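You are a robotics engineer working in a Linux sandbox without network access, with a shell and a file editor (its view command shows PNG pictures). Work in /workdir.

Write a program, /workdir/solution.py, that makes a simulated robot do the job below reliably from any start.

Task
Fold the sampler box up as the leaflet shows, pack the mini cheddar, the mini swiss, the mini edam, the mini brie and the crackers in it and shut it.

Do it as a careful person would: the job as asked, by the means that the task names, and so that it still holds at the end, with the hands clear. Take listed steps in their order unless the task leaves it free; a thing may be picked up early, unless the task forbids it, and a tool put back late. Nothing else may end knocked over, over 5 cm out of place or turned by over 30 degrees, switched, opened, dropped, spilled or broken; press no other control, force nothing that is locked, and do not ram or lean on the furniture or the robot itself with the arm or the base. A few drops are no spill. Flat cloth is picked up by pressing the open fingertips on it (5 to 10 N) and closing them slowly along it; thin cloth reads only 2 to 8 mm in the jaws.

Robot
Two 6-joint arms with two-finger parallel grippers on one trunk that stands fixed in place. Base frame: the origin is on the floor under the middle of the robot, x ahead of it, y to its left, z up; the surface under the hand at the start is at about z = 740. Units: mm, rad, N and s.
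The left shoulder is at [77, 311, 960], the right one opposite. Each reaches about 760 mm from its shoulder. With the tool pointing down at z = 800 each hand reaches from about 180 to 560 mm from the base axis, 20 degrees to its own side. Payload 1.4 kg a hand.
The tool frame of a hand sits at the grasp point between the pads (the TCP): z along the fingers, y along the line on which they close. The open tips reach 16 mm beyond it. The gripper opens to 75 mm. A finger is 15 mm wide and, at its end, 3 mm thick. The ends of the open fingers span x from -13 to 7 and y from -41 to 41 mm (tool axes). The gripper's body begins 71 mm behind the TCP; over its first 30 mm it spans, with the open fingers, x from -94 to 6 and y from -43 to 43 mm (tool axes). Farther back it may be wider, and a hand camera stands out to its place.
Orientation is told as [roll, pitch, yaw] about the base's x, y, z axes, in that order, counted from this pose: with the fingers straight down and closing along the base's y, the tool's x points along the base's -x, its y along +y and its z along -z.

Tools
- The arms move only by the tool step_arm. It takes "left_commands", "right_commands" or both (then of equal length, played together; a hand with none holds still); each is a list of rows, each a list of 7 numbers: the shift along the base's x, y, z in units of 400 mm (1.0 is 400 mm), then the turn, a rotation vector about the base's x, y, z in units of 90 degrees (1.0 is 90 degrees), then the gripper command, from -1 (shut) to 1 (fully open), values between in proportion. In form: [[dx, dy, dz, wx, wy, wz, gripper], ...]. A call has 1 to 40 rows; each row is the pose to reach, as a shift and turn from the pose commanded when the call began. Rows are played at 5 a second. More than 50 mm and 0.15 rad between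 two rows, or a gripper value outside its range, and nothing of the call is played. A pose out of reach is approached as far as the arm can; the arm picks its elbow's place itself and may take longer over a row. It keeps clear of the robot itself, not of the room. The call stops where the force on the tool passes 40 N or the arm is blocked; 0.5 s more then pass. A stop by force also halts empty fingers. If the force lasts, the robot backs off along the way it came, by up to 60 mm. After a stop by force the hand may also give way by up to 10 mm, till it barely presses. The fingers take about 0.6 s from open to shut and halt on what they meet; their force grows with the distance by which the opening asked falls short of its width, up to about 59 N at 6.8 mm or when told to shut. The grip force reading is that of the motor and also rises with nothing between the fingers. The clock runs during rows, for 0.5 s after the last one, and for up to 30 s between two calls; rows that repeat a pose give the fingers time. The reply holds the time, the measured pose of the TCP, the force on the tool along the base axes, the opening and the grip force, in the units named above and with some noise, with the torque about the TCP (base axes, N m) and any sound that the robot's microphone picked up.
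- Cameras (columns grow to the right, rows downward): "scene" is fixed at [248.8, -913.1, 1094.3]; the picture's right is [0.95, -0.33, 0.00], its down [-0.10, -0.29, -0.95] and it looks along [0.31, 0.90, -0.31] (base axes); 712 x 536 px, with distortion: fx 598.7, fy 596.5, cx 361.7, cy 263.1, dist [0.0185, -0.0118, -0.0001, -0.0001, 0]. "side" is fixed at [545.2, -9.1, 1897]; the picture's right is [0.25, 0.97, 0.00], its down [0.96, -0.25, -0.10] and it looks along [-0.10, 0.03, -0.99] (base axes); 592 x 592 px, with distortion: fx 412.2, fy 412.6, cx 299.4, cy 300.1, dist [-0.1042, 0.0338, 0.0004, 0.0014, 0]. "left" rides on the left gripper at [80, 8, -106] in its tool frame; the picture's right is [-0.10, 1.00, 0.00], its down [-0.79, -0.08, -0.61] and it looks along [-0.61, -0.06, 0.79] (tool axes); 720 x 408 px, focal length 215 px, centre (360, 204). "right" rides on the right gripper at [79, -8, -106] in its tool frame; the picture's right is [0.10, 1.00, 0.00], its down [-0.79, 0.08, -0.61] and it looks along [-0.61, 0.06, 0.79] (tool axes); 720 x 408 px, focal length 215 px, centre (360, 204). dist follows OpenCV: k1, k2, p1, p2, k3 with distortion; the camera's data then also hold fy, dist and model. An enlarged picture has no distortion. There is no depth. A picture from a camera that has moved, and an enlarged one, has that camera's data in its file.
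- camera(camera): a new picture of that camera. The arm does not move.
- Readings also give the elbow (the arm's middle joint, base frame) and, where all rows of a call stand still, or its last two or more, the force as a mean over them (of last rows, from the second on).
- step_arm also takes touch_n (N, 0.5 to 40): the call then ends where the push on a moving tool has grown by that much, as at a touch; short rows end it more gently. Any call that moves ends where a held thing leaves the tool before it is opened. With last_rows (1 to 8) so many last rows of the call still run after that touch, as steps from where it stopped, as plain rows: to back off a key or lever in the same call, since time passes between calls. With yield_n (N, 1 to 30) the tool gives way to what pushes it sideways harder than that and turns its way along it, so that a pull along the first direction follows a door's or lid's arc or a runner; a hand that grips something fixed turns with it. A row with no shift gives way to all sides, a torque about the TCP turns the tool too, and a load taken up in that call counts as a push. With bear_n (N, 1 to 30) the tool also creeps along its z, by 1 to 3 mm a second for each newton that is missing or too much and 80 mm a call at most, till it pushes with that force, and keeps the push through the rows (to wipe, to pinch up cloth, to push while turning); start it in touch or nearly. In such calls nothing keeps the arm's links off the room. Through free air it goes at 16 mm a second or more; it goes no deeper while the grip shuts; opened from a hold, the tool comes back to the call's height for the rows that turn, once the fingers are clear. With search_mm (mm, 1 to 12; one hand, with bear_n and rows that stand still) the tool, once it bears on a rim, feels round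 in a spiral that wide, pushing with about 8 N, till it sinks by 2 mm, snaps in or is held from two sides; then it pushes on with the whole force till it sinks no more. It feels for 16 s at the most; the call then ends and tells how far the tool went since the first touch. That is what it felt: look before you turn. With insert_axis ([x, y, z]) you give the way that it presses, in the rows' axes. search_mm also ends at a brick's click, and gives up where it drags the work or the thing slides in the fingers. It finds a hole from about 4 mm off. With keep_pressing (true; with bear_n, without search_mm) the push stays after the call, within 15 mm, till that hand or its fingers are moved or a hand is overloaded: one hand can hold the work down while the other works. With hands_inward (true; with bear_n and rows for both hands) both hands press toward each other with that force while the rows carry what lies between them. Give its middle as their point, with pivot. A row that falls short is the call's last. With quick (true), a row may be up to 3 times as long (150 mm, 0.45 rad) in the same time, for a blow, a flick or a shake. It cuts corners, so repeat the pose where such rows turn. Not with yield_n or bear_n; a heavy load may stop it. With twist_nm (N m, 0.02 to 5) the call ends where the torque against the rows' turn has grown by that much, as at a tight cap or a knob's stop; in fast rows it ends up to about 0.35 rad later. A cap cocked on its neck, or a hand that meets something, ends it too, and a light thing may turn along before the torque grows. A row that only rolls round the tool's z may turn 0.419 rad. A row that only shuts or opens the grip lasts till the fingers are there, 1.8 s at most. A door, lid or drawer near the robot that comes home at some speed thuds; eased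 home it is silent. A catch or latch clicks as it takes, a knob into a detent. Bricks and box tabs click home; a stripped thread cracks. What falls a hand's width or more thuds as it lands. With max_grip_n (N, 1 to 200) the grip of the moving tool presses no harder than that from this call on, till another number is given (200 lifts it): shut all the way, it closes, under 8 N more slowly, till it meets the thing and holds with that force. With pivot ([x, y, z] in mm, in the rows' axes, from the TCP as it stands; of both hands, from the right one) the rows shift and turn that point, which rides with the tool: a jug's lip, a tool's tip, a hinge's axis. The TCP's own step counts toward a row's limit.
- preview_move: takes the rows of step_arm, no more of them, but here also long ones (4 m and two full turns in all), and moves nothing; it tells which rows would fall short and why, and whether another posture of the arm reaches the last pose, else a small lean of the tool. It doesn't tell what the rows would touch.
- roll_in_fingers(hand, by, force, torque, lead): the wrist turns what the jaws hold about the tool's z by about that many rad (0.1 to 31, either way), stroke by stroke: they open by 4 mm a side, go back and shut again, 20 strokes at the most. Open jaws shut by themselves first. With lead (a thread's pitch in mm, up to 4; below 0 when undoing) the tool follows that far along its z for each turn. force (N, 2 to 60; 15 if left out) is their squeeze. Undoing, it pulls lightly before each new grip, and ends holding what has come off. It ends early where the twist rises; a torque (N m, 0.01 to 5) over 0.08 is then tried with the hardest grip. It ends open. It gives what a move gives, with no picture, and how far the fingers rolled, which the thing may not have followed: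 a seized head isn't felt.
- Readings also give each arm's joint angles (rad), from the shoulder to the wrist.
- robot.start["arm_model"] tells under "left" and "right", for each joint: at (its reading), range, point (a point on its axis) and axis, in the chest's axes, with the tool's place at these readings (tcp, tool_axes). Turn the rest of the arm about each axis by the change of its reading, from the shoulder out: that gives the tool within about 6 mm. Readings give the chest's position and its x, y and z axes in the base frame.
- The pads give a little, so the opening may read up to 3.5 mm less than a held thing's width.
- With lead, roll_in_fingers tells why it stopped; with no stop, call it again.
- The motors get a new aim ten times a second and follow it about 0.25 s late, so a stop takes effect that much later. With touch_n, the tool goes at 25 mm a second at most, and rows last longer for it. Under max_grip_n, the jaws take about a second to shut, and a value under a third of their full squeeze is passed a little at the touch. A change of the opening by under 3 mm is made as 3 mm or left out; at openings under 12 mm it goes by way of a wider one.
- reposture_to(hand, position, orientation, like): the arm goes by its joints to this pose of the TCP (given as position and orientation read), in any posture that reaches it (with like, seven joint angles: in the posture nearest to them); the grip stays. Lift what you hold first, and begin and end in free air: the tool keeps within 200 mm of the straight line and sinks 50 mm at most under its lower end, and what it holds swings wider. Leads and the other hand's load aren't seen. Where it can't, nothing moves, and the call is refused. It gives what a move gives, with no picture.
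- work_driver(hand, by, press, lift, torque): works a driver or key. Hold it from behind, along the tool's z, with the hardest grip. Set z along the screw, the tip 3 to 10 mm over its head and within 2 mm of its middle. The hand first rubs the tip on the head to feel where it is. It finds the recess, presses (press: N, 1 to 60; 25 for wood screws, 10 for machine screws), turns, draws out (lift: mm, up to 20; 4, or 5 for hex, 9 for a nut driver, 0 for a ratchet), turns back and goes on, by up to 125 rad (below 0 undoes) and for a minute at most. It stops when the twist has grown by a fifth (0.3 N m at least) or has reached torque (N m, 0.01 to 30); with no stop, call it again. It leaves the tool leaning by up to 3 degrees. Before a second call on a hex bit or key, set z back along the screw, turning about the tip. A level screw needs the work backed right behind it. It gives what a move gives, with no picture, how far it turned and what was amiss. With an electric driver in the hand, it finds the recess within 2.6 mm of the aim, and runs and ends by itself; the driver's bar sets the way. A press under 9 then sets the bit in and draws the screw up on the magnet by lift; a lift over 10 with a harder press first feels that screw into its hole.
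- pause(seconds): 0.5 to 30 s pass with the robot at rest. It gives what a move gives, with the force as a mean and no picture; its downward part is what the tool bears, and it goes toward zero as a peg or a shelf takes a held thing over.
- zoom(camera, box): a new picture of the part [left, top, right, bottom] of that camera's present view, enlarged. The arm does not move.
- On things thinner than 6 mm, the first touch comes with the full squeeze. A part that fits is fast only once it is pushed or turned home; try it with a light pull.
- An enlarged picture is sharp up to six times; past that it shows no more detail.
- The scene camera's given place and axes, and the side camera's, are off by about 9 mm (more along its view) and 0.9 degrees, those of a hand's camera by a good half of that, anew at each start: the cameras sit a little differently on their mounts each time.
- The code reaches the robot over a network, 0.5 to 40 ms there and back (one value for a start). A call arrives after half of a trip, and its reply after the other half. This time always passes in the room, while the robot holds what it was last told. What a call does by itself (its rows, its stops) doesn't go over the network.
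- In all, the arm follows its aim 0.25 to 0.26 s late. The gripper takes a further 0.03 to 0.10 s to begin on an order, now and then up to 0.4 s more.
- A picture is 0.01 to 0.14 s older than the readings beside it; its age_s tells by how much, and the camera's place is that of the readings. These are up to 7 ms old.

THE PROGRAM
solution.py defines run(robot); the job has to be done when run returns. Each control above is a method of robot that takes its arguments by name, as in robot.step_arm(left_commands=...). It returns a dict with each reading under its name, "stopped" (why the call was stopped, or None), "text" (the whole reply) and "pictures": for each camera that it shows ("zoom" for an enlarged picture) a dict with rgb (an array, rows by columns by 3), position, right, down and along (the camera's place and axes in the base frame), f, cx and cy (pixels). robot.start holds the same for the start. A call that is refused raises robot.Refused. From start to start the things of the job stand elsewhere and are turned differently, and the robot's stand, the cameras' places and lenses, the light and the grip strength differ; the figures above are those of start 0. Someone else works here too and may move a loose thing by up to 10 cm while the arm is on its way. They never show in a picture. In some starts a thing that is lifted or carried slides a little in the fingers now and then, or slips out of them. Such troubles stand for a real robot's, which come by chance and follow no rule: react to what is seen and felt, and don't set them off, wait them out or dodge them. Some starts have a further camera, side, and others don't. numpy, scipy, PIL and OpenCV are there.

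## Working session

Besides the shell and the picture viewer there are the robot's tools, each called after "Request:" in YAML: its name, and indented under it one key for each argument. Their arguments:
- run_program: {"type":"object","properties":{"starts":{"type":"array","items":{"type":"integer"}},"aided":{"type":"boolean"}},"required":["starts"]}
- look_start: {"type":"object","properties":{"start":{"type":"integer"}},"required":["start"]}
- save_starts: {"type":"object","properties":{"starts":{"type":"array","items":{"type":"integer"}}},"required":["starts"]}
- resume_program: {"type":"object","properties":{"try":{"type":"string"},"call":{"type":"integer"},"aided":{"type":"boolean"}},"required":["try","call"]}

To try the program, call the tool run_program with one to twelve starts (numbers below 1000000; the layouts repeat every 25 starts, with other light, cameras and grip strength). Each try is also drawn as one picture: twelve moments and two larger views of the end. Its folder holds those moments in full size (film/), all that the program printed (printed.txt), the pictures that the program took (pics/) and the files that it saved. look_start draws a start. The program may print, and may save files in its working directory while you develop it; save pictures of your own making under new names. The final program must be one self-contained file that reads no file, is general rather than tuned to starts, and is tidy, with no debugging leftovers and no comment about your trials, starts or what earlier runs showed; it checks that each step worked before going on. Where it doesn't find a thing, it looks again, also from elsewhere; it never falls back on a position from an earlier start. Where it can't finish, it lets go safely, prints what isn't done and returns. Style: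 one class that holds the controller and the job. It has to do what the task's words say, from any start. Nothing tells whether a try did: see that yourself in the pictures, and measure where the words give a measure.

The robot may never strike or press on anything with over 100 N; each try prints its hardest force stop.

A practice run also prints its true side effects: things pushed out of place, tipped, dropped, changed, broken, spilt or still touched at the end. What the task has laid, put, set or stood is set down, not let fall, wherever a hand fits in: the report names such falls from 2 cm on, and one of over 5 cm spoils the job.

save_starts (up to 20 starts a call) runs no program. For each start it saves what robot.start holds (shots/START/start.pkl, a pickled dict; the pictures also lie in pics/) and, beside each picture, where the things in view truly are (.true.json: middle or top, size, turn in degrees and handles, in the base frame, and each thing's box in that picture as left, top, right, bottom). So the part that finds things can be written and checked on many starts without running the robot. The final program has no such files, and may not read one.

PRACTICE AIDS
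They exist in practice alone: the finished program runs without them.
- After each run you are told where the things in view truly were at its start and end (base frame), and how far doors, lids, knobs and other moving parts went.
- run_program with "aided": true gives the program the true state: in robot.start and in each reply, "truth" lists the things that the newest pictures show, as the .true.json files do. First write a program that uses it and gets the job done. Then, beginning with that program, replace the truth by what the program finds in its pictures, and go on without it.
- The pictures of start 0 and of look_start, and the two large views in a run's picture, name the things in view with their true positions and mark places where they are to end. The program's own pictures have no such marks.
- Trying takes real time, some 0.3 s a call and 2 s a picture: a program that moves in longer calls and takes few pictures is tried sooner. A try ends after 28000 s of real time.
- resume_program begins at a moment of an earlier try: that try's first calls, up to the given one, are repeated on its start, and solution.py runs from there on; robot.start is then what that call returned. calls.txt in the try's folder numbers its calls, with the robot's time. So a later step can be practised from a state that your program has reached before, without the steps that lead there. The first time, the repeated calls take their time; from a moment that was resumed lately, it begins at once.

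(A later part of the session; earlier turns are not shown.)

```bash
cd /workdir/dev; (timeout 500 python dry.py 2 > /tmp/d2.txt 2>&1 &) ; timeout 500 python dry.py 3; sleep 5; cat /tmp/d2.txt; cat ../src/sight.py
```

```text
Traceback (most recent call last):
  File "/workdir/dev/dry.py", line 31, in <module>
    c=world(k,Dry); c.out=[]; t=time.time()
  File "/workdir/dev/f3.py", line 6, in world
    c=offline(s,cls); T=things(s); b=T['sampler box']; c.place=np.array([*b['centre'][:2],rad(b['yaw'])]); c.table=np.array(F[s][0]); c.furniture=[leaflet_block(np.ravel(F[s][1:]))]
                                                                                                                                                   ^^^^^^^^^^^^^
NameError: name 'leaflet_block' is not defined. Did you mean: 'leaflet_blocks'?
from strokes import *


class Sight(Strokes):
    # ---- calibration

    def survey(self):
        """Find the blank, and from it the joints' offsets and the cameras' true places."""
        for _ in range(4):
            self.find_blank()
            before = self.sight_blank(self.fixed[-1])
            sightings = []
            for h in HANDS:
                for q in self.survey_postures(h):
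                    with suppress(Setback):
                        self.travel(h, q, 75.0, 2)
                        sightings.append((h, self.joints(h) - self.arms[h].offset, self.sight_blank(h, close=False)))
                self.stand_by(h)
            after = self.sight_blank(self.fixed[-1])
            origin = frame_at(self.place)[1]
            if before and after and norm((origin - before.t) @ before.R - (origin - after.t) @ after.R) < 2.5:
                if self.calibrate_arms([sighting for sighting in sightings if sighting[2]]):
                    break
        else:
            raise Setback("the cameras could not be calibrated")
        for name in self.fixed:
            fit = self.sight_blank(name)
            if fit:
                self.mounts[name] = (fit.R, fit.t)
        self.find_furniture()

    def find_blank(self):
        for h in HANDS:
            self.play({h: (self.commands_for(h, self.joint_line(h, self.joints(h), self.parked(h))), 75.0)}, 1)
        self.place, match = locate_blank([self.look(name) for name in self.fixed])
        if match < 0.5:
            self.place, match = locate_blank([self.look(name) for name in self.cameras])
        for name in self.cameras:
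            self.gains[name] = self.gains.get(name, 1.0) * colour_gains(*self.look(name), self.place)
        self.find_furniture()

    def find_furniture(self):
        names = self.fixed if len(self.fixed) > 1 else self.cameras
        self.table, leaflet = locate_furniture([self.view(name) for name in names], self.place)
        self.furniture = [] if leaflet is None else leaflet_blocks(leaflet)

    def survey_postures(self, h, count=7, n=3000):
        """Varied postures from which the hand's camera sees much of the blank."""
        axes, origin = frame_at(self.place)
        side, draw = np.sign(self.arms[h].points[0][1]), partial(self.chance.uniform, size=(n, 1))
        p = vec(draw(260, 500), side * draw(-40, 260), TABLE + draw(80, 170))
        R = turn(vec(draw(-0.5, 0.5), draw(-0.5, 0.5), 0)) @ turn(draw(-3, 3) * UP) @ DOWN
        q, room = inverse(self.arms[h], p, R)
        eye = p + R @ self.mounts[h][1]
        x, y, z = np.moveaxis((origin + FLAT_POINTS[::6] @ axes.T - eye[:, None]) @ (R @ self.mounts[h][0]), -1, 0)
        seen = ((abs(x) < 1.55 * z) & (y > -0.85 * z) & (y < np.where(abs(x) < 0.8 * z, -0.05, 0.85) * z)).mean(1)
        options = q[(room > 0.15) & (eye[:, 2] > TABLE + 130) & (seen > 0.45)]
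        options = options[self.transit_room(h, options, 75.0) > 40]
        chosen = [options.mean(0)]
        for _ in range(count):
            chosen.append(options[norm((options[:, None] - np.array(chosen)) * [1.5, 1, 1, 1.3, 1.5, 0.6]).min(1).argmax()])
        return sorted(chosen[1:], key=lambda q: q[5])

    def sight_blank(self, name, close=True):
        """Where a camera must be for the flat blank to lie at its supposed place."""
        axes, origin = frame_at(self.place)
        picture, pose = self.look(name, origin + FLAT_POINTS @ axes.T if close else None, 30)
        seen, _ = locate_blank([(picture, pose)], near=self.place)
        fit = fit_camera_to_blank(picture, pose, seen)
        if fit:
            spin = axes @ frame_at(seen)[0].T
            both = np.kron(np.eye(2), spin)
            return changed(fit, R=spin @ fit.R, t=spin @ (fit.t - frame_at(seen)[1]) + origin, information=both @ fit.information @ both.T)

    def calibrate_arms(self, sightings):
        """Fit the blank's place, the joints' offsets, the stands and the cameras' mounts; odd sightings are left out."""
        origin = frame_at(self.place)[1]
        scatter = np.diag([0.4 ** 2] * 3 + [rad(0.15) ** 2] * 3)
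        scales = np.r_[40, 40, rad(4), np.tile(np.r_[rad([0.7, 1.3, 1.0, 2, 1.5, 2.5]), 3, 3, 3, rad([0.35] * 3), 7, 3, 3, rad([0.2, 0.4])], 2)]

        def unpack(x, h):
            own, foot = x[3 + 17 * HANDS.index(h):][:17], self.arms[h].points[0]
            lean = turn(vec(own[15], own[16] + STAND_LEAN, 0))
            return (changed(self.arms[h], offset=own[:6], stand=(lean, foot + own[12:15] - lean @ foot)),
                    (turn(own[9:12]) @ self.mounts[h][0], self.mounts[h][1] + own[6:9]))

        def misfit(scaled):
            x, out = scaled * scales, [scaled]
            spin, models = turn(UP * x[2]), {h: unpack(x, h) for h in HANDS}
            for (h, q, fit), root in zip(sightings, roots):
                arm, (R, t) = models[h]
                p, tool = forward(arm, q + arm.offset)[:2]
                seen = spin @ (fit.t - origin) + origin + x[:3] * LEVEL
                out.append(root @ np.r_[p + tool @ t - seen, turn_of(tool @ R @ (spin @ fit.R).T)])
            return np.concatenate(out)

        while all(sum(sighting[0] == h for sighting in sightings) >= 4 for h in HANDS):
            roots = [np.linalg.cholesky(np.linalg.inv(scatter + 4 * np.linalg.inv(fit.information))).T for _, _, fit in sightings]
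            result = least_squares(misfit, np.zeros(len(scales)), loss="soft_l1", f_scale=2.0)
            self.errors = errors = norm(result.fun[len(scales):].reshape(-1, 6))
            if errors.max() < 7:
                x = result.x * scales
                self.place = self.place + x[:3]
                for h in HANDS:
                    self.arms[h], self.mounts[h] = unpack(x, h)
                    self.stands[h] = self.arms[h].stand
                return True
            del sightings[errors.argmax()]
        return False

    # ---- watching

    def view(self, name, points=None):
        picture, pose = self.look(name, points)
        return changed(study(picture, pose, norm(pose[1] - frame_at(self.place)[1])), loose=name in HANDS)

    def view_of_goods(self, name, weight=1.0, points=None):
        view = self.view(name, points)
        balls = [hand_balls(*self.pose(h), self.gap(h)) if h == name else arm_balls(self.arms[h], self.joints(h)) for h in HANDS]
        hidden = hidden_by(view, [np.concatenate(part) for part in zip(*balls)], self.furniture)
        return SimpleNamespace(picture=view.picture, pose=view.pose, goods=item_evidence(view, self.frames(), hidden),
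                               box=silhouette(view, self.frames()), weight=weight)

    def box_corners(self, margin=25.0):
        points = np.vstack([t + np.c_[PANELS[name].outline, np.zeros(len(PANELS[name].outline))] @ R.T for name, (R, t) in self.frames().items()])
        return np.vstack([points + margin * shift for shift in (AHEAD, -AHEAD, ACROSS, -ACROSS, UP)])

    def is_shut(self):
        return min(self.angles["back"], self.angles["lid"]) > 84

    def observe(self):
        """Stand by and see where the box and the goods are, and how far each crease is folded."""
        self.stand_by()
        self.find_box()
        for name, spot in self.packed.items():
            self.items[name] = changed(self.items[name], place=placed_on(self.place, spot))
        if self.angles["lid"] < 20 or not self.packed:
            self.find_goods()

    def find_box(self):
        for _ in range(3):
            guess, views = self.place, [self.view(name, self.box_corners()) for name in self.cameras]
            self.place, self.angles = meaning(track_box(views, state_of(guess, self.angles)))
            if norm(self.place - guess) < 20:
                break
        rolled = self.angles["top"] + self.angles["inner"] > 165
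        self.latched = self.angles["front"] > 80 and (self.latched or self.clicked or rolled)
        if self.latched:
            self.angles.update(dict.fromkeys(("front", *EARS[:2]), 90.0), top=80.0, inner=100.0)
            self.angles.update({side: np.clip(self.angles[side], 86, 90) for side in SIDES})

    def outlooks(self):
        """More and more views of the table: first from where the cameras are, then from a hand that goes looking."""
        tray = self.spot("base", *np.array(list(product((-120, 120), (-120, 120), (0, 50)))).T[..., None])
        yield [self.view_of_goods(name, 1.0, points) for name in self.fixed for points in (None, tray)[:1 + bool(self.packed)]]
        yield [self.view_of_goods(h, 0.4) for h in HANDS]
        for h, bearing in product(HANDS, (-25, 50)):
            foot = self.arms[h].points[0]
            heading = bearing * np.sign(foot[1])
            point = foot * LEVEL + 370 * turn(UP * rad(heading))[:, 0] + (TABLE + 215) * UP
            self.travel(h, inverse(self.arms[h], point, hand_axes(ACROSS, pitch=20, skew=heading))[0], 75.0, 1)
            yield [self.view_of_goods(name, 0.7) for name in (h, *self.fixed)]

    def find_goods(self):
        """Look till each item is clearly seen, or nothing speaks against its being where it was."""
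        def is_sure(item):
            return item.score > (0 if item.name in self.items and norm(item.place - self.items[item.name].place) < 6 else 0.8)

        views, self.close_views = self.close_views, []
        for more in self.outlooks():
            views += more
            found = locate_items(views, self.items, self.packed, self.table)
            if len(found) == len(ITEMS) and all(name in self.packed or is_sure(item) for name, item in found.items()):
                break
        self.items = found
        self.packed = {name: seen_from(self.place, item.place) for name, item in found.items() if name in self.packed and self.is_inside(item.place)}
        self.stand_by()

    def note(self, name, place):
        """An item has been put to a place."""
        self.items[name] = changed(self.items[name], place=place)
        if self.is_inside(place):
            self.packed[name] = seen_from(self.place, place)

    def confirm(self, h, tip, name=None):
        """See with a hand's own camera that its work is in place, and correct the arm's model by the little that it seems off."""
        if name:
            old, views = self.items[name], [self.view_of_goods(h)]
            near = fit_item(views, old, 0)
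            pivot, shift, spin = frame_at(old.place)[1], (near.place - old.place) * LEVEL, (near.place - old.place) * UP
            if near.score < max(0.25, fit_shapes(views, name, old.place).score - 0.15) or norm(shift) > 14:
                self.close_views = views
                raise Moved(f"the {name} has moved")
        else:
            pivot, (shift, spin, match) = tip, fit_to_box(self.view(h), state_of(self.place, self.angles), tip, self.chance)
            if match < 0.15 or norm(shift) > 10:
                raise Moved("the box has moved")
            shift, spin = shift / 2, spin / 2
        back, (R, t) = turn(-spin), self.arms[h].stand
        self.arms[h].stand = (back @ R, back @ (t - shift - pivot) + pivot)Traceback (most recent call last):
  File "/workdir/dev/dry.py", line 31, in <module>
    c=world(k,Dry); c.out=[]; t=time.time()
  File "/workdir/dev/f3.py", line 6, in world
    c=offline(s,cls); T=things(s); b=T['sampler box']; c.place=np.array([*b['centre'][:2],rad(b['yaw'])]); c.table=np.array(F[s][0]); c.furniture=[leaflet_block(np.ravel(F[s][1:]))]
                                                                                                                                                   ^^^^^^^^^^^^^
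NameError: name 'leaflet_block' is not defined. Did you mean: 'leaflet_blocks'?
```

```bash
cd /workdir/dev; sed -i 's/c.furniture=\[leaflet_block(np.ravel(F\[s\]\[1:\]))\]/c.furniture=leaflet_blocks(np.ravel(F[s][1:]))/' f3.py; grep -n "def leaflet_blocks" -A14 ../src/vision.py; (timeout 500 python dry.py 2 > /tmp/d2.txt 2>&1 &) ; timeout 500 python dry.py 3; sleep 15; cat /tmp/d2.txt
```

```text
3 63s 36 l f [move swiss 2.5] [move cheddar 5.0] → l f → f f → f f [move brie 2.8] → l → r c r p l f l f l f r f → p p p p p s
2 53s 36 l f [move crackers 5.0] → l f → f f → f f [move swiss 3.2] → l → r c r p l f l f l f r f → p p p [move brie 1.3] p p s
```

```bash
cd /workdir; cat src/rig.py src/planner.py
```

```text
from vision import *


class Rig:
    def __init__(self, robot):
        self.robot, self.reply = robot, robot.start
        chest, models = np.array(robot.start["chest position"]), robot.start["arm_model"]
        self.nominal, self.arms = ({h: arm_from(models[h], chest) for h in HANDS} for _ in range(2))
        self.command = {h: self.read_joints(h) for h in HANDS}
        self.opening = {h: self.gap(h) for h in HANDS}
        self.pushes, self.trim, self.leads = ({h: np.zeros(6) for h in HANDS} for _ in range(3))
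        self.bands, self.adrift = dict.fromkeys(HANDS, BAND), set()
        self.stands = {h: self.arms[h].stand for h in HANDS}
        self.cameras, self.mounts, self.gains = robot.start["pictures"], {}, {}
        for name, picture in self.cameras.items():
            R, t = camera_of(picture)
            p, tool = self.read_pose(name) if name in HANDS else (np.zeros(3), np.eye(3))
            self.mounts[name] = (tool.T @ R, tool.T @ (t - p))
        self.fixed = [name for name in self.cameras if name not in HANDS]
        self.place, self.angles = None, dict.fromkeys(CREASES, 0.0)
        self.table, self.furniture, self.items, self.packed, self.close_views = None, [], {}, {}, []
        self.carrying, self.working, self.latched, self.clicked = None, HANDS[0], False, False
        self.tried, self.shunned, self.chance = {}, [], np.random.default_rng(0)

    # ---- readings

    def read_pose(self, h):
        return np.array(self.reply[h + "_position"]), Rotation.from_euler("xyz", self.reply[h + "_orientation"]).as_matrix() @ DOWN

    def read_joints(self, h):
        """The read joint angles, refined by the read tool pose."""
        (p, R), q = self.read_pose(h), np.array(self.reply[h + "_joint angles"])[JOINTS]
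        here, axes_here, points, axes = forward(self.nominal[h], q)
        J = np.vstack([np.cross(axes, here - points).T, 130 * axes.T])
        return q + np.linalg.solve(J.T @ J + 150 ** 2 * np.eye(6), J.T @ np.r_[p - here, 130 * turn_of(R @ axes_here.T)])

    def joints(self, h):
        """The true joint angles: the read ones with their offsets, flex and play."""
        q = self.read_joints(h)
        lag = self.command[h] - q
        load = GAIN * (lag - np.clip(lag, -1.5 * BAND, 1.5 * BAND))
        return q + self.arms[h].offset + FLEX_PER_NM * (gravity_torque(self.arms[h], q) - load) - PLAY * np.tanh(2 * lag / BAND)

    def pose(self, h):
        return forward(self.arms[h], self.joints(h))[:2]

    def gap(self, h):
        return self.reply[h + "_finger_gap"]

    def squeeze(self, h):
        return self.reply[h + "_finger_force"]

    def miss(self, h, k):
        p, R = self.pose(h)
        return p + R @ k.offset - k.tip

    def camera_pose(self, name):
        (p, tool), (R, t) = self.pose(name) if name in HANDS else (np.zeros(3), np.eye(3)), self.mounts[name]
        return tool @ R, p + tool @ t

    def look(self, name, points=None, margin=12):
        """A picture and its camera's pose; with points, an enlarged one that frames them."""
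        pose = self.camera_pose(name)
        if points is None:
            picture = self.call("camera", camera=name)["pictures"][name]
        else:
            size = np.array(self.cameras[name]["rgb"].shape[1::-1], float)
            uv = project(self.cameras[name], pose, np.asarray(points))
            low, high = np.clip(uv.min(0) - margin, 0, size), np.clip(uv.max(0) + margin, 0, size)
            half = size * np.clip(((high - low) / size).max(), 1 / 6, 1) / 2
            centre = np.clip((low + high) / 2, half, size - half)
            picture = self.call("zoom", camera=name, box=[int(v) for v in np.r_[centre - half, centre + half]])["pictures"]["zoom"]
        return {**picture, "rgb": (picture["rgb"] * self.gains.get(name, 1.0)).astype(np.float32)}, pose

    # ---- control

    def call(self, name, **arguments):
        try:
            reply = getattr(self.robot, name)(**arguments)
        except self.robot.Refused as refusal:
            raise Setback(str(refusal)) from refusal
        if "left_position" in reply:
            self.reply = reply
        self.clicked |= bool(re.search("heard.*click", reply["text"]))
        return reply

    def has_lost_load(self):
        if self.carrying and self.squeeze(self.working) < 1:
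            self.call("pause", seconds=0.7)
        return bool(self.carrying) and self.squeeze(self.working) < 1

    def anchor(self, h, q):
        """After a stop the robot's commanded pose is known only roughly; this sets it afresh, to a posture."""
        p, R = forward(self.nominal[h], q)[:2]
        self.call("reposture_to", hand=h, position=p.tolist(), orientation=Rotation.from_matrix(R @ DOWN).as_euler("xyz").tolist(),
                  like=np.insert(q, 2, 0).tolist())
        self.command[h] = q
        self.adrift.discard(h)

    def commands_for(self, h, path, pushes=None):
        """Joint commands that lead the true joints along path against friction and give the pushes."""
        arm, here = self.arms[h], self.joints(h)
        weight = gravity_torque(arm, path)
        leads = []
        for q in path:
            moving = np.abs(q - here) > rad(0.08)
            self.leads[h] = np.where(moving, np.sign(q - here), 0.7 * self.leads[h])
            here = np.where(moving, q, here)
            leads.append(self.leads[h])
        commands = (path - arm.offset - FLEX_PER_NM * weight + self.trim[h]
                    + np.array(leads) * (self.bands[h] + BAND_PER_NM * np.abs(weight) + PLAY)
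                    + (0 if pushes is None else push_offsets(arm, path, pushes)))
        commands[:-1] += HURRY * np.diff(path, axis=0)
        return np.clip(commands, arm.range[:, 0] + 0.01, arm.range[:, 1] - 0.01)

    def learn(self, h, before, most=7.0, unloaded=False):
        """Take from the last move what the joints need beyond their friction, up to a force of most (N)."""
        arm, q = self.arms[h], self.read_joints(h)
        band = self.bands[h] + BAND_PER_NM * np.abs(gravity_torque(arm, q))
        stretch = 1 + GAIN * FLEX_PER_NM
        drive = self.command[h] - q - (push_offsets(arm, q, self.pushes[h]) + self.trim[h]) / stretch
        way = np.sign(self.leads[h]) * ((q - before) * self.leads[h] > rad(0.15))
        surplus = np.where(way != 0, drive - way * band, drive - np.clip(drive, -band, band))
        if unloaded:
            self.bands[h] = np.clip(self.bands[h] + 0.15 * way * surplus, 0.5 * BAND, 2 * BAND)
        p, _, points, axes = forward(arm, q)
        limit = most * norm(np.cross(axes, p - points)) / 1000 / GAIN + rad(0.5)
        self.trim[h] = np.clip(self.trim[h] + 0.75 * stretch * surplus, -limit, limit)

    def play(self, plans, hold=0, **options):
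        """Play {hand: (joint commands, openings)} in step, with hold more rows at the end."""
        count = max(len(q) for q, _ in plans.values())
        todo = {h: np.c_[q, np.broadcast_to(gaps, len(q))][np.minimum(np.arange(count + hold), len(q) - 1)]
                for h, (q, gaps) in plans.items()}
        for _ in range(30):
            todo, arguments = self.split_rows(todo), {}
            for h, rows in todo.items():
                (p0, R0), (p, R) = (forward(self.nominal[h], q)[:2] for q in (self.command[h], rows[:40, :6]))
                arguments[h + "_commands"] = np.c_[(p - p0) / 400, running_turns(R @ R0.T) / (np.pi / 2),
                                                   np.clip(rows[:40, 6] / 37.5 - 1, -1, 1)].tolist()
            if "short" in self.call("preview_move", **arguments)["text"]:
                raise Setback("the arm has no room for its move")
            stopped, played = self.call("step_arm", **arguments, **options)["stopped"], len(p)
            if stopped:
                played = min(int(re.search(r"row (\d+)|$", stopped).group(1) or played), played) - 1
            for h, rows in todo.items():
                self.command[h], self.opening[h] = rows[max(played - 1, 0), :6], rows[max(played - 1, 0), 6]
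                todo[h] = rows[played:]
            if stopped:
                # A stop cancels the lead of both hands. Card that slips from the fingers, or holds them up, is no reason to give up.
                wanted, self.command, self.adrift = self.command, {h: self.read_joints(h) for h in HANDS}, set(HANDS)
                blocked = "blocked" in stopped and played == len(p) - 1 and any(self.pushes[h].any() for h in todo)
                if not (blocked or "left the tool" in stopped) or self.has_lost_load():
                    self.pushes, self.trim = ({h: np.zeros(6) for h in HANDS} for _ in range(2))
                    raise Setback(stopped)
                for h in set(HANDS) - set(todo):
                    if self.pushes[h].any():
                        self.play({h: (wanted[h][None], self.opening[h])}, 1)
                for h in todo if blocked else ():
                    todo[h], self.pushes[h] = todo[h][1:], np.zeros(6)
            if not any(map(len, todo.values())):
                return
        raise Setback("the arm keeps stopping")

    def split_rows(self, todo):
        table = {h: np.vstack([np.r_[self.command[h], self.opening[h]], rows]) for h, rows in todo.items()}
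        parts = 1
        for h, rows in table.items():
            p, R = forward(self.arms[h], rows[:, :6])[:2]
            turns = norm(turn_of(R[1:] @ R[:-1].transpose(0, 2, 1)))
            parts = np.maximum(parts, np.ceil(np.maximum(norm(np.diff(p, axis=0)) / 45, turns / 0.14)))
        times = np.concatenate([i + np.arange(1, n + 1) / n for i, n in enumerate(parts)])
        return {h: np.array([np.interp(times, np.arange(len(rows)), c) for c in rows.T]).T for h, rows in table.items()}

    def joint_line(self, h, start, goal):
        p, R = forward(self.arms[h], np.linspace(start, goal, 9))[:2]
        span = max(norm(np.diff(p, axis=0)).max() / 32, norm(turn_of(R[1:] @ R[:-1].transpose(0, 2, 1))).max() / 0.125)
        return np.linspace(start, goal, int(8 * span) + 2)[1:]

    def path_for(self, h, keys):
        """Joint angles, pushes and openings that lead from the present pose through the keys."""
        (p, R), gap, push = self.pose(h), self.opening[h], self.pushes[h]
        rows = []
        for k in keys:
            start, spin = p + R @ k.offset, turn_of(k.R @ R.T)
            count = int(max(1, norm(k.tip - start) / k.step, norm(spin) / 0.1, norm((k.push - push)[:3]) / 7) + 0.7)
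            for u in np.arange(1, count + 1) / count:
                axes = turn(spin * u) @ R
                rows.append((start + (k.tip - start) * u - axes @ k.offset, axes, gap + (k.opening - gap) * u, push + (k.push - push) * u))
            p, R, gap, push = k.tip - k.R @ k.offset, k.R, k.opening, k.push
        p, R, gaps, pushes = map(np.array, zip(*rows))
        return inverse(self.arms[h], p, R)[0], pushes, gaps

    def follow(self, strokes, hold=0, every=0, unloaded=False, most=7.0, patience=0, **options):
        """Lead hands through their keys; with every, correct the lead after each so many rows and wait for a late hand."""
        paths = {h: self.path_for(h, keys) for h, keys in strokes.items()}
        count = max(len(path[0]) for path in paths.values())
        for rows in np.array_split(np.arange(count), -(-count // every) if every else 1):
            for _ in range(1 + patience):
                plans, aims, before = {}, {}, {h: self.read_joints(h) for h in paths}
                for h, path in paths.items():
                    q, pushes, gaps = (part[np.minimum(rows, len(part) - 1)] for part in path)
                    plans[h], self.pushes[h] = (self.commands_for(h, q, pushes), gaps), pushes[-1]
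                    aims[h] = forward(self.arms[h], q[-1])[0]
                self.play(plans, hold * (rows[-1] == count - 1), **options)
                for h in paths if every else ():
                    self.learn(h, before[h], most, unloaded)
                misses = np.array([self.pose(h)[0] - aims[h] for h in paths])
                # A hand that is held up would strike the table when it comes free.
                if norm(misses).max() < 4.5 or misses[:, 2].max() > 12:
                    break
                rows = rows[-1:]
            if patience and (norm(misses).max() > 20 or misses[:, 2].max() > 12):
                raise Setback("the hand is held off its way")

    def settle(self, h, k, tolerance=1.0, tries=4, unloaded=True, most=7.0):
        """Take out what friction has left of the way to a key; a hand that has shot past it is sent only part of the way back."""
        miss = np.zeros(3)
        for _ in range(tries):
            before, miss = miss, self.miss(h, k)
            if norm(miss) < tolerance:
                break
            overshot = miss @ before < 0 and norm(miss) > 3
            self.follow({h: [raised(k, 0, 0.6 * overshot * miss, k.step)]}, 1, 8, unloaded, most)
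from rig import *


class Planner(Rig):
    # ---- planning

    def frames(self, **angles):
        return panel_frames(self.place, {**self.angles, **angles})

    def spot(self, name, x, y, z=0.0, **angles):
        R, t = self.frames(**angles)[name]
        return t + apply(R, vec(x, y, z))

    def outward(self, name):
        """The way out from a panel's crease when it lies flat."""
        return frame_at(self.place)[0] @ PANELS[name].out

    def obstacles(self, but=None, margin=1.0):
        buts = (but, self.carrying and self.carrying.name)
        return self.furniture + [block for name, item in self.items.items() if name not in buts for block in item_blocks(item, margin)]

    def is_inside(self, place):
        return self.latched and np.abs(seen_from(self.place, place)[:2]).max() < 95

    def options(self, h, family, choices, touched=(), pressed=(), blocks=None, keep=40, leeway=7, need=4):
        """The best strokes of a family, over all combinations of its choices ({name: {value: cost}}).

        The fingertips may meet the touched panels, and the whole hand the pressed ones."""
        index = np.indices([len(values) for values in choices.values()]).reshape(len(choices), -1)
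        if not index.size:
            return []
        picks = {name: np.reshape(list(values), (len(values), -1))[i].astype(float) for (name, values), i in zip(choices.items(), index)}
        costs = sum(np.array(list(values.values()))[i] for values, i in zip(choices.values(), index))
        for old in self.shunned:
            if old.hand == h and old.pick.keys() == picks.keys():
                costs = costs + 1.5 * np.mean([(values == old.pick[name]).all(1) for name, values in picks.items()], 0) ** 2
        keys, arm = family(**picks), self.arms[h]

        def gathered(name, *shape):
            return np.stack([np.broadcast_to(getattr(k, name), (len(costs), *shape)) for k in keys], 1)

        R, gap = gathered("R", 3, 3), gathered("gap", 1)
        p = gathered("tip", 3) - apply(R, gathered("offset", 3))
        q, room = inverse(arm, p, R)
        leads = push_offsets(arm, q, gathered("push", 6))
        sent, costs = q + leads - arm.offset, costs + 2 * np.abs(leads).max((1, 2))
        smooth = np.abs(np.diff(q, axis=1)).max((1, 2)) < 1
        margin = np.where(smooth, np.minimum(room, joint_room(arm, sent) + 0.05).min(1) / 0.12, -1)
        live = np.flatnonzero(margin > 0)
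        live = live[np.argsort(costs[live] - merit(margin[live]))][:6 * keep]
        if not len(live):
            return []
        room = np.minimum(*(chest_room(arm_balls(self.nominal[h], c[live])).min(1) for c in (sent, q - arm.offset))) * need / 22
        blocks = self.obstacles() if blocks is None else blocks
        for i, k in enumerate(keys):
            centres, radii = hand_balls(p[live, i], R[live, i], gap[live, i])
            room = np.minimum(room, (centres[..., 2] - radii - TABLE)[:, ~IS_TIP].min(1))
            low, high = centres.min(0) - radii[:, None] - 10, centres.max(0) + radii[:, None] + 10
            panels = [(panel_block(name, frame), name in touched)
                      for name, frame in self.frames(**key_row(k, live).angles).items() if name not in pressed]
            for block, touch in panels + [(block, False) for block in blocks]:
                middle, size = np.atleast_2d(block[1]), np.abs(block[0]) @ block[2]
                near = ((low < (middle + size).max(0)) & (high > (middle - size).min(0))).all(1) & ~(IS_TIP & touch)
                if near.any():
                    room = np.minimum(room, block_room(block, centres[:, near], radii[near]).min(1) + leeway * touch)
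        margin[live] = np.minimum(margin[live], room / need)
        return [SimpleNamespace(hand=h, keys=[key_row(k, i) for k in keys], q=q[i], sent=sent[i], margin=margin[i], cost=costs[i],
                                pick={name: values[i].squeeze()[()] for name, values in picks.items()})
                for i in live[np.argsort(costs[live] - merit(margin[live]))][:keep] if margin[i] > 0]

    def swept(self, keys):
        """Blocks that fill the room which the panels pass through during a stroke."""
        last, blocks = self.frames(), []
        for k in keys:
            for name, frame in self.frames(**k.angles).items():
                if np.abs(frame[0] - last[name][0]).max() > 0.15:
                    R, middle, half = panel_block(name, frame)
                    blocks.append((R, middle, half + 4))
                    last[name] = frame
        return blocks

    def best_pair(self, movers, holders, cost=None, during=slice(None), held=-1):
        """The stroke and the other hand's hold that go best together."""
        best = plan_of()
        if not movers or not holders:
            return best
        models = {"q": self.arms, "sent": self.nominal}
        balls = {name: arm_balls(arms[holders[0].hand], np.array([getattr(o, name)[held] for o in holders])) for name, arms in models.items()}
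        for mover in movers:
            margin = np.minimum(mover.margin, [o.margin for o in holders])
            costs = mover.cost + np.array([o.cost + (cost(mover, o) if cost else 0) for o in holders])
            live = np.flatnonzero(merit(margin) - costs > best.score)
            if len(live):
                for name, spare in (("q", 0), ("sent", 25)):
                    q, (centres, radii) = getattr(mover, name)[during], balls[name]
                    some = q[np.linspace(0, len(q) - 1, 5).astype(int)]
                    room = apart(arm_balls(models[name][mover.hand], some), (centres[live, None], radii)).min(1)
                    margin[live] = np.minimum(margin[live], (room - spare) / 22)
                i = live[(merit(margin) - costs)[live].argmax()]
                best = best_plan([best, plan_of([mover, holders[i]], margin[i], costs[i])])
        return best

    def transit_room(self, h, q, gap):
        """Free room of postures (..., 6) from the table, the box, other things, the chest and the other arm."""
        arm, other = self.arms[h], OTHER[h]
        links, (p, R) = arm_balls(arm, q), forward(arm, q)[:2]
        centres, radii = hand_balls(p, R, gap)
        centres, radii = np.concatenate([centres, links[0][..., 3:13, :]], -2), np.r_[radii, links[1][3:13] - 12]
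        if self.carrying:
            load = p[..., None, :] + self.carrying.corners @ np.swapaxes(R, -1, -2)
            centres, radii = np.concatenate([centres, load], -2), np.r_[radii, np.full(load.shape[-2], 3)]
        room = np.minimum((centres[..., 2] - radii).min(-1) - TABLE - 10, chest_room(links) + 18)
        for posture, spare in ((self.joints(other), 0), (self.command[other] + self.arms[other].offset, 25)):
            room = np.minimum(room, apart(links, arm_balls(self.arms[other], posture)) - spare)
        for block in self.obstacles() + [panel_block(name, frame) for name, frame in self.frames().items()]:
            low = (centres[..., 2] - radii).min(-1) < block[1][2] + np.abs(block[0][2]) @ block[2] + 25
            room[low] = np.minimum(room[low], block_room(block, centres[low], radii).min(-1))
        return room

    def way_to(self, h, goal, gap):
        """Joint angles that lead to a posture through free air, round about where the straight way is too tight."""
        start, limits = self.joints(h), self.arms[h].range
        u = np.linspace(0, 1, 12)[:, None]
        ends = self.transit_room(h, np.array([start, goal]), gap)
        need = np.minimum(25, np.minimum(ends[0] - 3 + np.linspace(0, 120, 24), ends[1] - 3 + np.linspace(120, 0, 24)))
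        best = (-np.inf, None)
        for scatter in (0, 0.15, 0.3, 0.5, 0.8):
            count = 40 if scatter else 1
            drift = self.chance.normal(0, scatter, (count, 6)) + scatter * np.array([0, -0.8, 0.5, 0, 0, 0])
            vias = np.clip(start + self.chance.uniform(0.2, 0.8, (count, 1)) * (goal - start) + drift, limits[:, 0] + 0.1, limits[:, 1] - 0.1)
            ways = np.concatenate([start + u * (vias[:, None] - start), vias[:, None] + u * (goal - vias[:, None])], 1)
            score = np.minimum((self.transit_room(h, ways, gap) - need).min(1), 0) - norm(drift)
            best = max(best, (score.max(), vias[score.argmax()]), key=lambda b: b[0])
            if best[0] > -2.5:
                break
        self.tightest = best[0]
        return np.vstack([self.joint_line(h, start, best[1]), self.joint_line(h, best[1], goal)])

    def low_way_to(self, h, goal, gap):
        """Joint angles that carry an item to a posture as low as the things in between allow, so that it could not fall far."""
        arm, start = self.arms[h], self.joints(h)
        index, heights = np.arange(4 + int(1.5 * len(self.joint_line(h, start, goal)))), np.arange(45, 300, 15)
        u = index[:, None] / index[-1]
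        p, R = forward(arm, start + u * (goal - start))[:2]
        best = (np.inf, None)
        for bulge in (0, 50, 100, 150):
            ground = (p + bulge * np.sin(np.pi * u) * unit((p - arm.points[0]) * LEVEL)) * LEVEL
            q = inverse(arm, ground + (TABLE + heights[:, None, None]) * UP, R)[0].clip(*(arm.range + [0.08, -0.08]).T)
            free = self.transit_room(h, q, gap) > 12
            levels = (free.argmax(0) - 2 * np.maximum(np.abs(index - index[:, None]) - 1, 0)).max(1)
            if free[levels, index].all() and np.abs(np.diff(q[levels, index], axis=0)).max() < 0.4:
                best = min(best, (levels.mean() + bulge / 100, q[levels, index]), key=lambda b: b[0])
        if best[1] is None:
            return self.way_to(h, goal, gap)
        return np.vstack([self.joint_line(h, start, best[1][0]), best[1][1:], self.joint_line(h, best[1][-1], goal)])

    def travel(self, h, goal, gap=None, hold=0):
        gap, self.arms[h].stand = self.opening[h] if gap is None else gap, self.stands[h]
        path = (self.low_way_to if self.carrying else self.way_to)(h, goal, max(gap, self.opening[h]))
        self.pushes[h], self.trim[h] = np.zeros(6), np.zeros(6)
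        self.play({h: (self.commands_for(h, path), gap)}, hold)
        if hold:
            self.learn(h, self.read_joints(h) - (goal - path[-min(len(path), 4)]), unloaded=True)

    def parked(self, h):
        """A posture beside the work, from which the hand's camera sees it and which hides it from no other."""
        side = np.sign(self.arms[h].points[0][1])
        return inverse(self.nominal[h], vec(280, 390 * side, TABLE + 280), hand_axes(ACROSS, 7 * side, 33, skew=-18 * side))[0]

    def is_parked(self, h, slack=0.08):
        return np.abs(self.joints(h) - self.parked(h)).max() < slack

    def stand_by(self, *hands):
        for h in hands or HANDS:
            if not self.is_parked(h):
                self.travel(h, self.parked(h), hold=1)
            if h in self.adrift and not hands:
                self.anchor(h, self.command[h])

    def escape(self, h):
        """Where no planned way is accepted: go up as far as the arm will, and on by a way of the robot's own."""
        rise = min(TABLE + 220 - self.read_pose(h)[0][2], 160)
        if rise > 0:
            self.call("step_arm", **{h + "_commands": [[0, 0, rise * u / 400, 0, 0, 0, self.opening[h] / 37.5 - 1] for u in np.linspace(0.1, 1, 10)]})
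        self.command[h], self.pushes[h], self.trim[h] = self.read_joints(h), np.zeros(6), np.zeros(6)
        self.anchor(h, self.parked(h))

    def withdraw(self, h, *shifts, gap=None):
        """Take the push off a hand and move it straight by the shifts."""
        p, R = self.pose(h)
        self.trim[h] = np.zeros(6)
        here = key(p + R[:, 2] * TIP, R, self.opening[h], step=14)
        opened = changed(here, opening=here.gap if gap is None else gap)
        self.follow({h: [here]}, 1)
        self.follow({h: [opened] * (1 if gap is None else 3) + [raised(opened, 0, shift) for shift in np.cumsum(shifts, 0)]})
```

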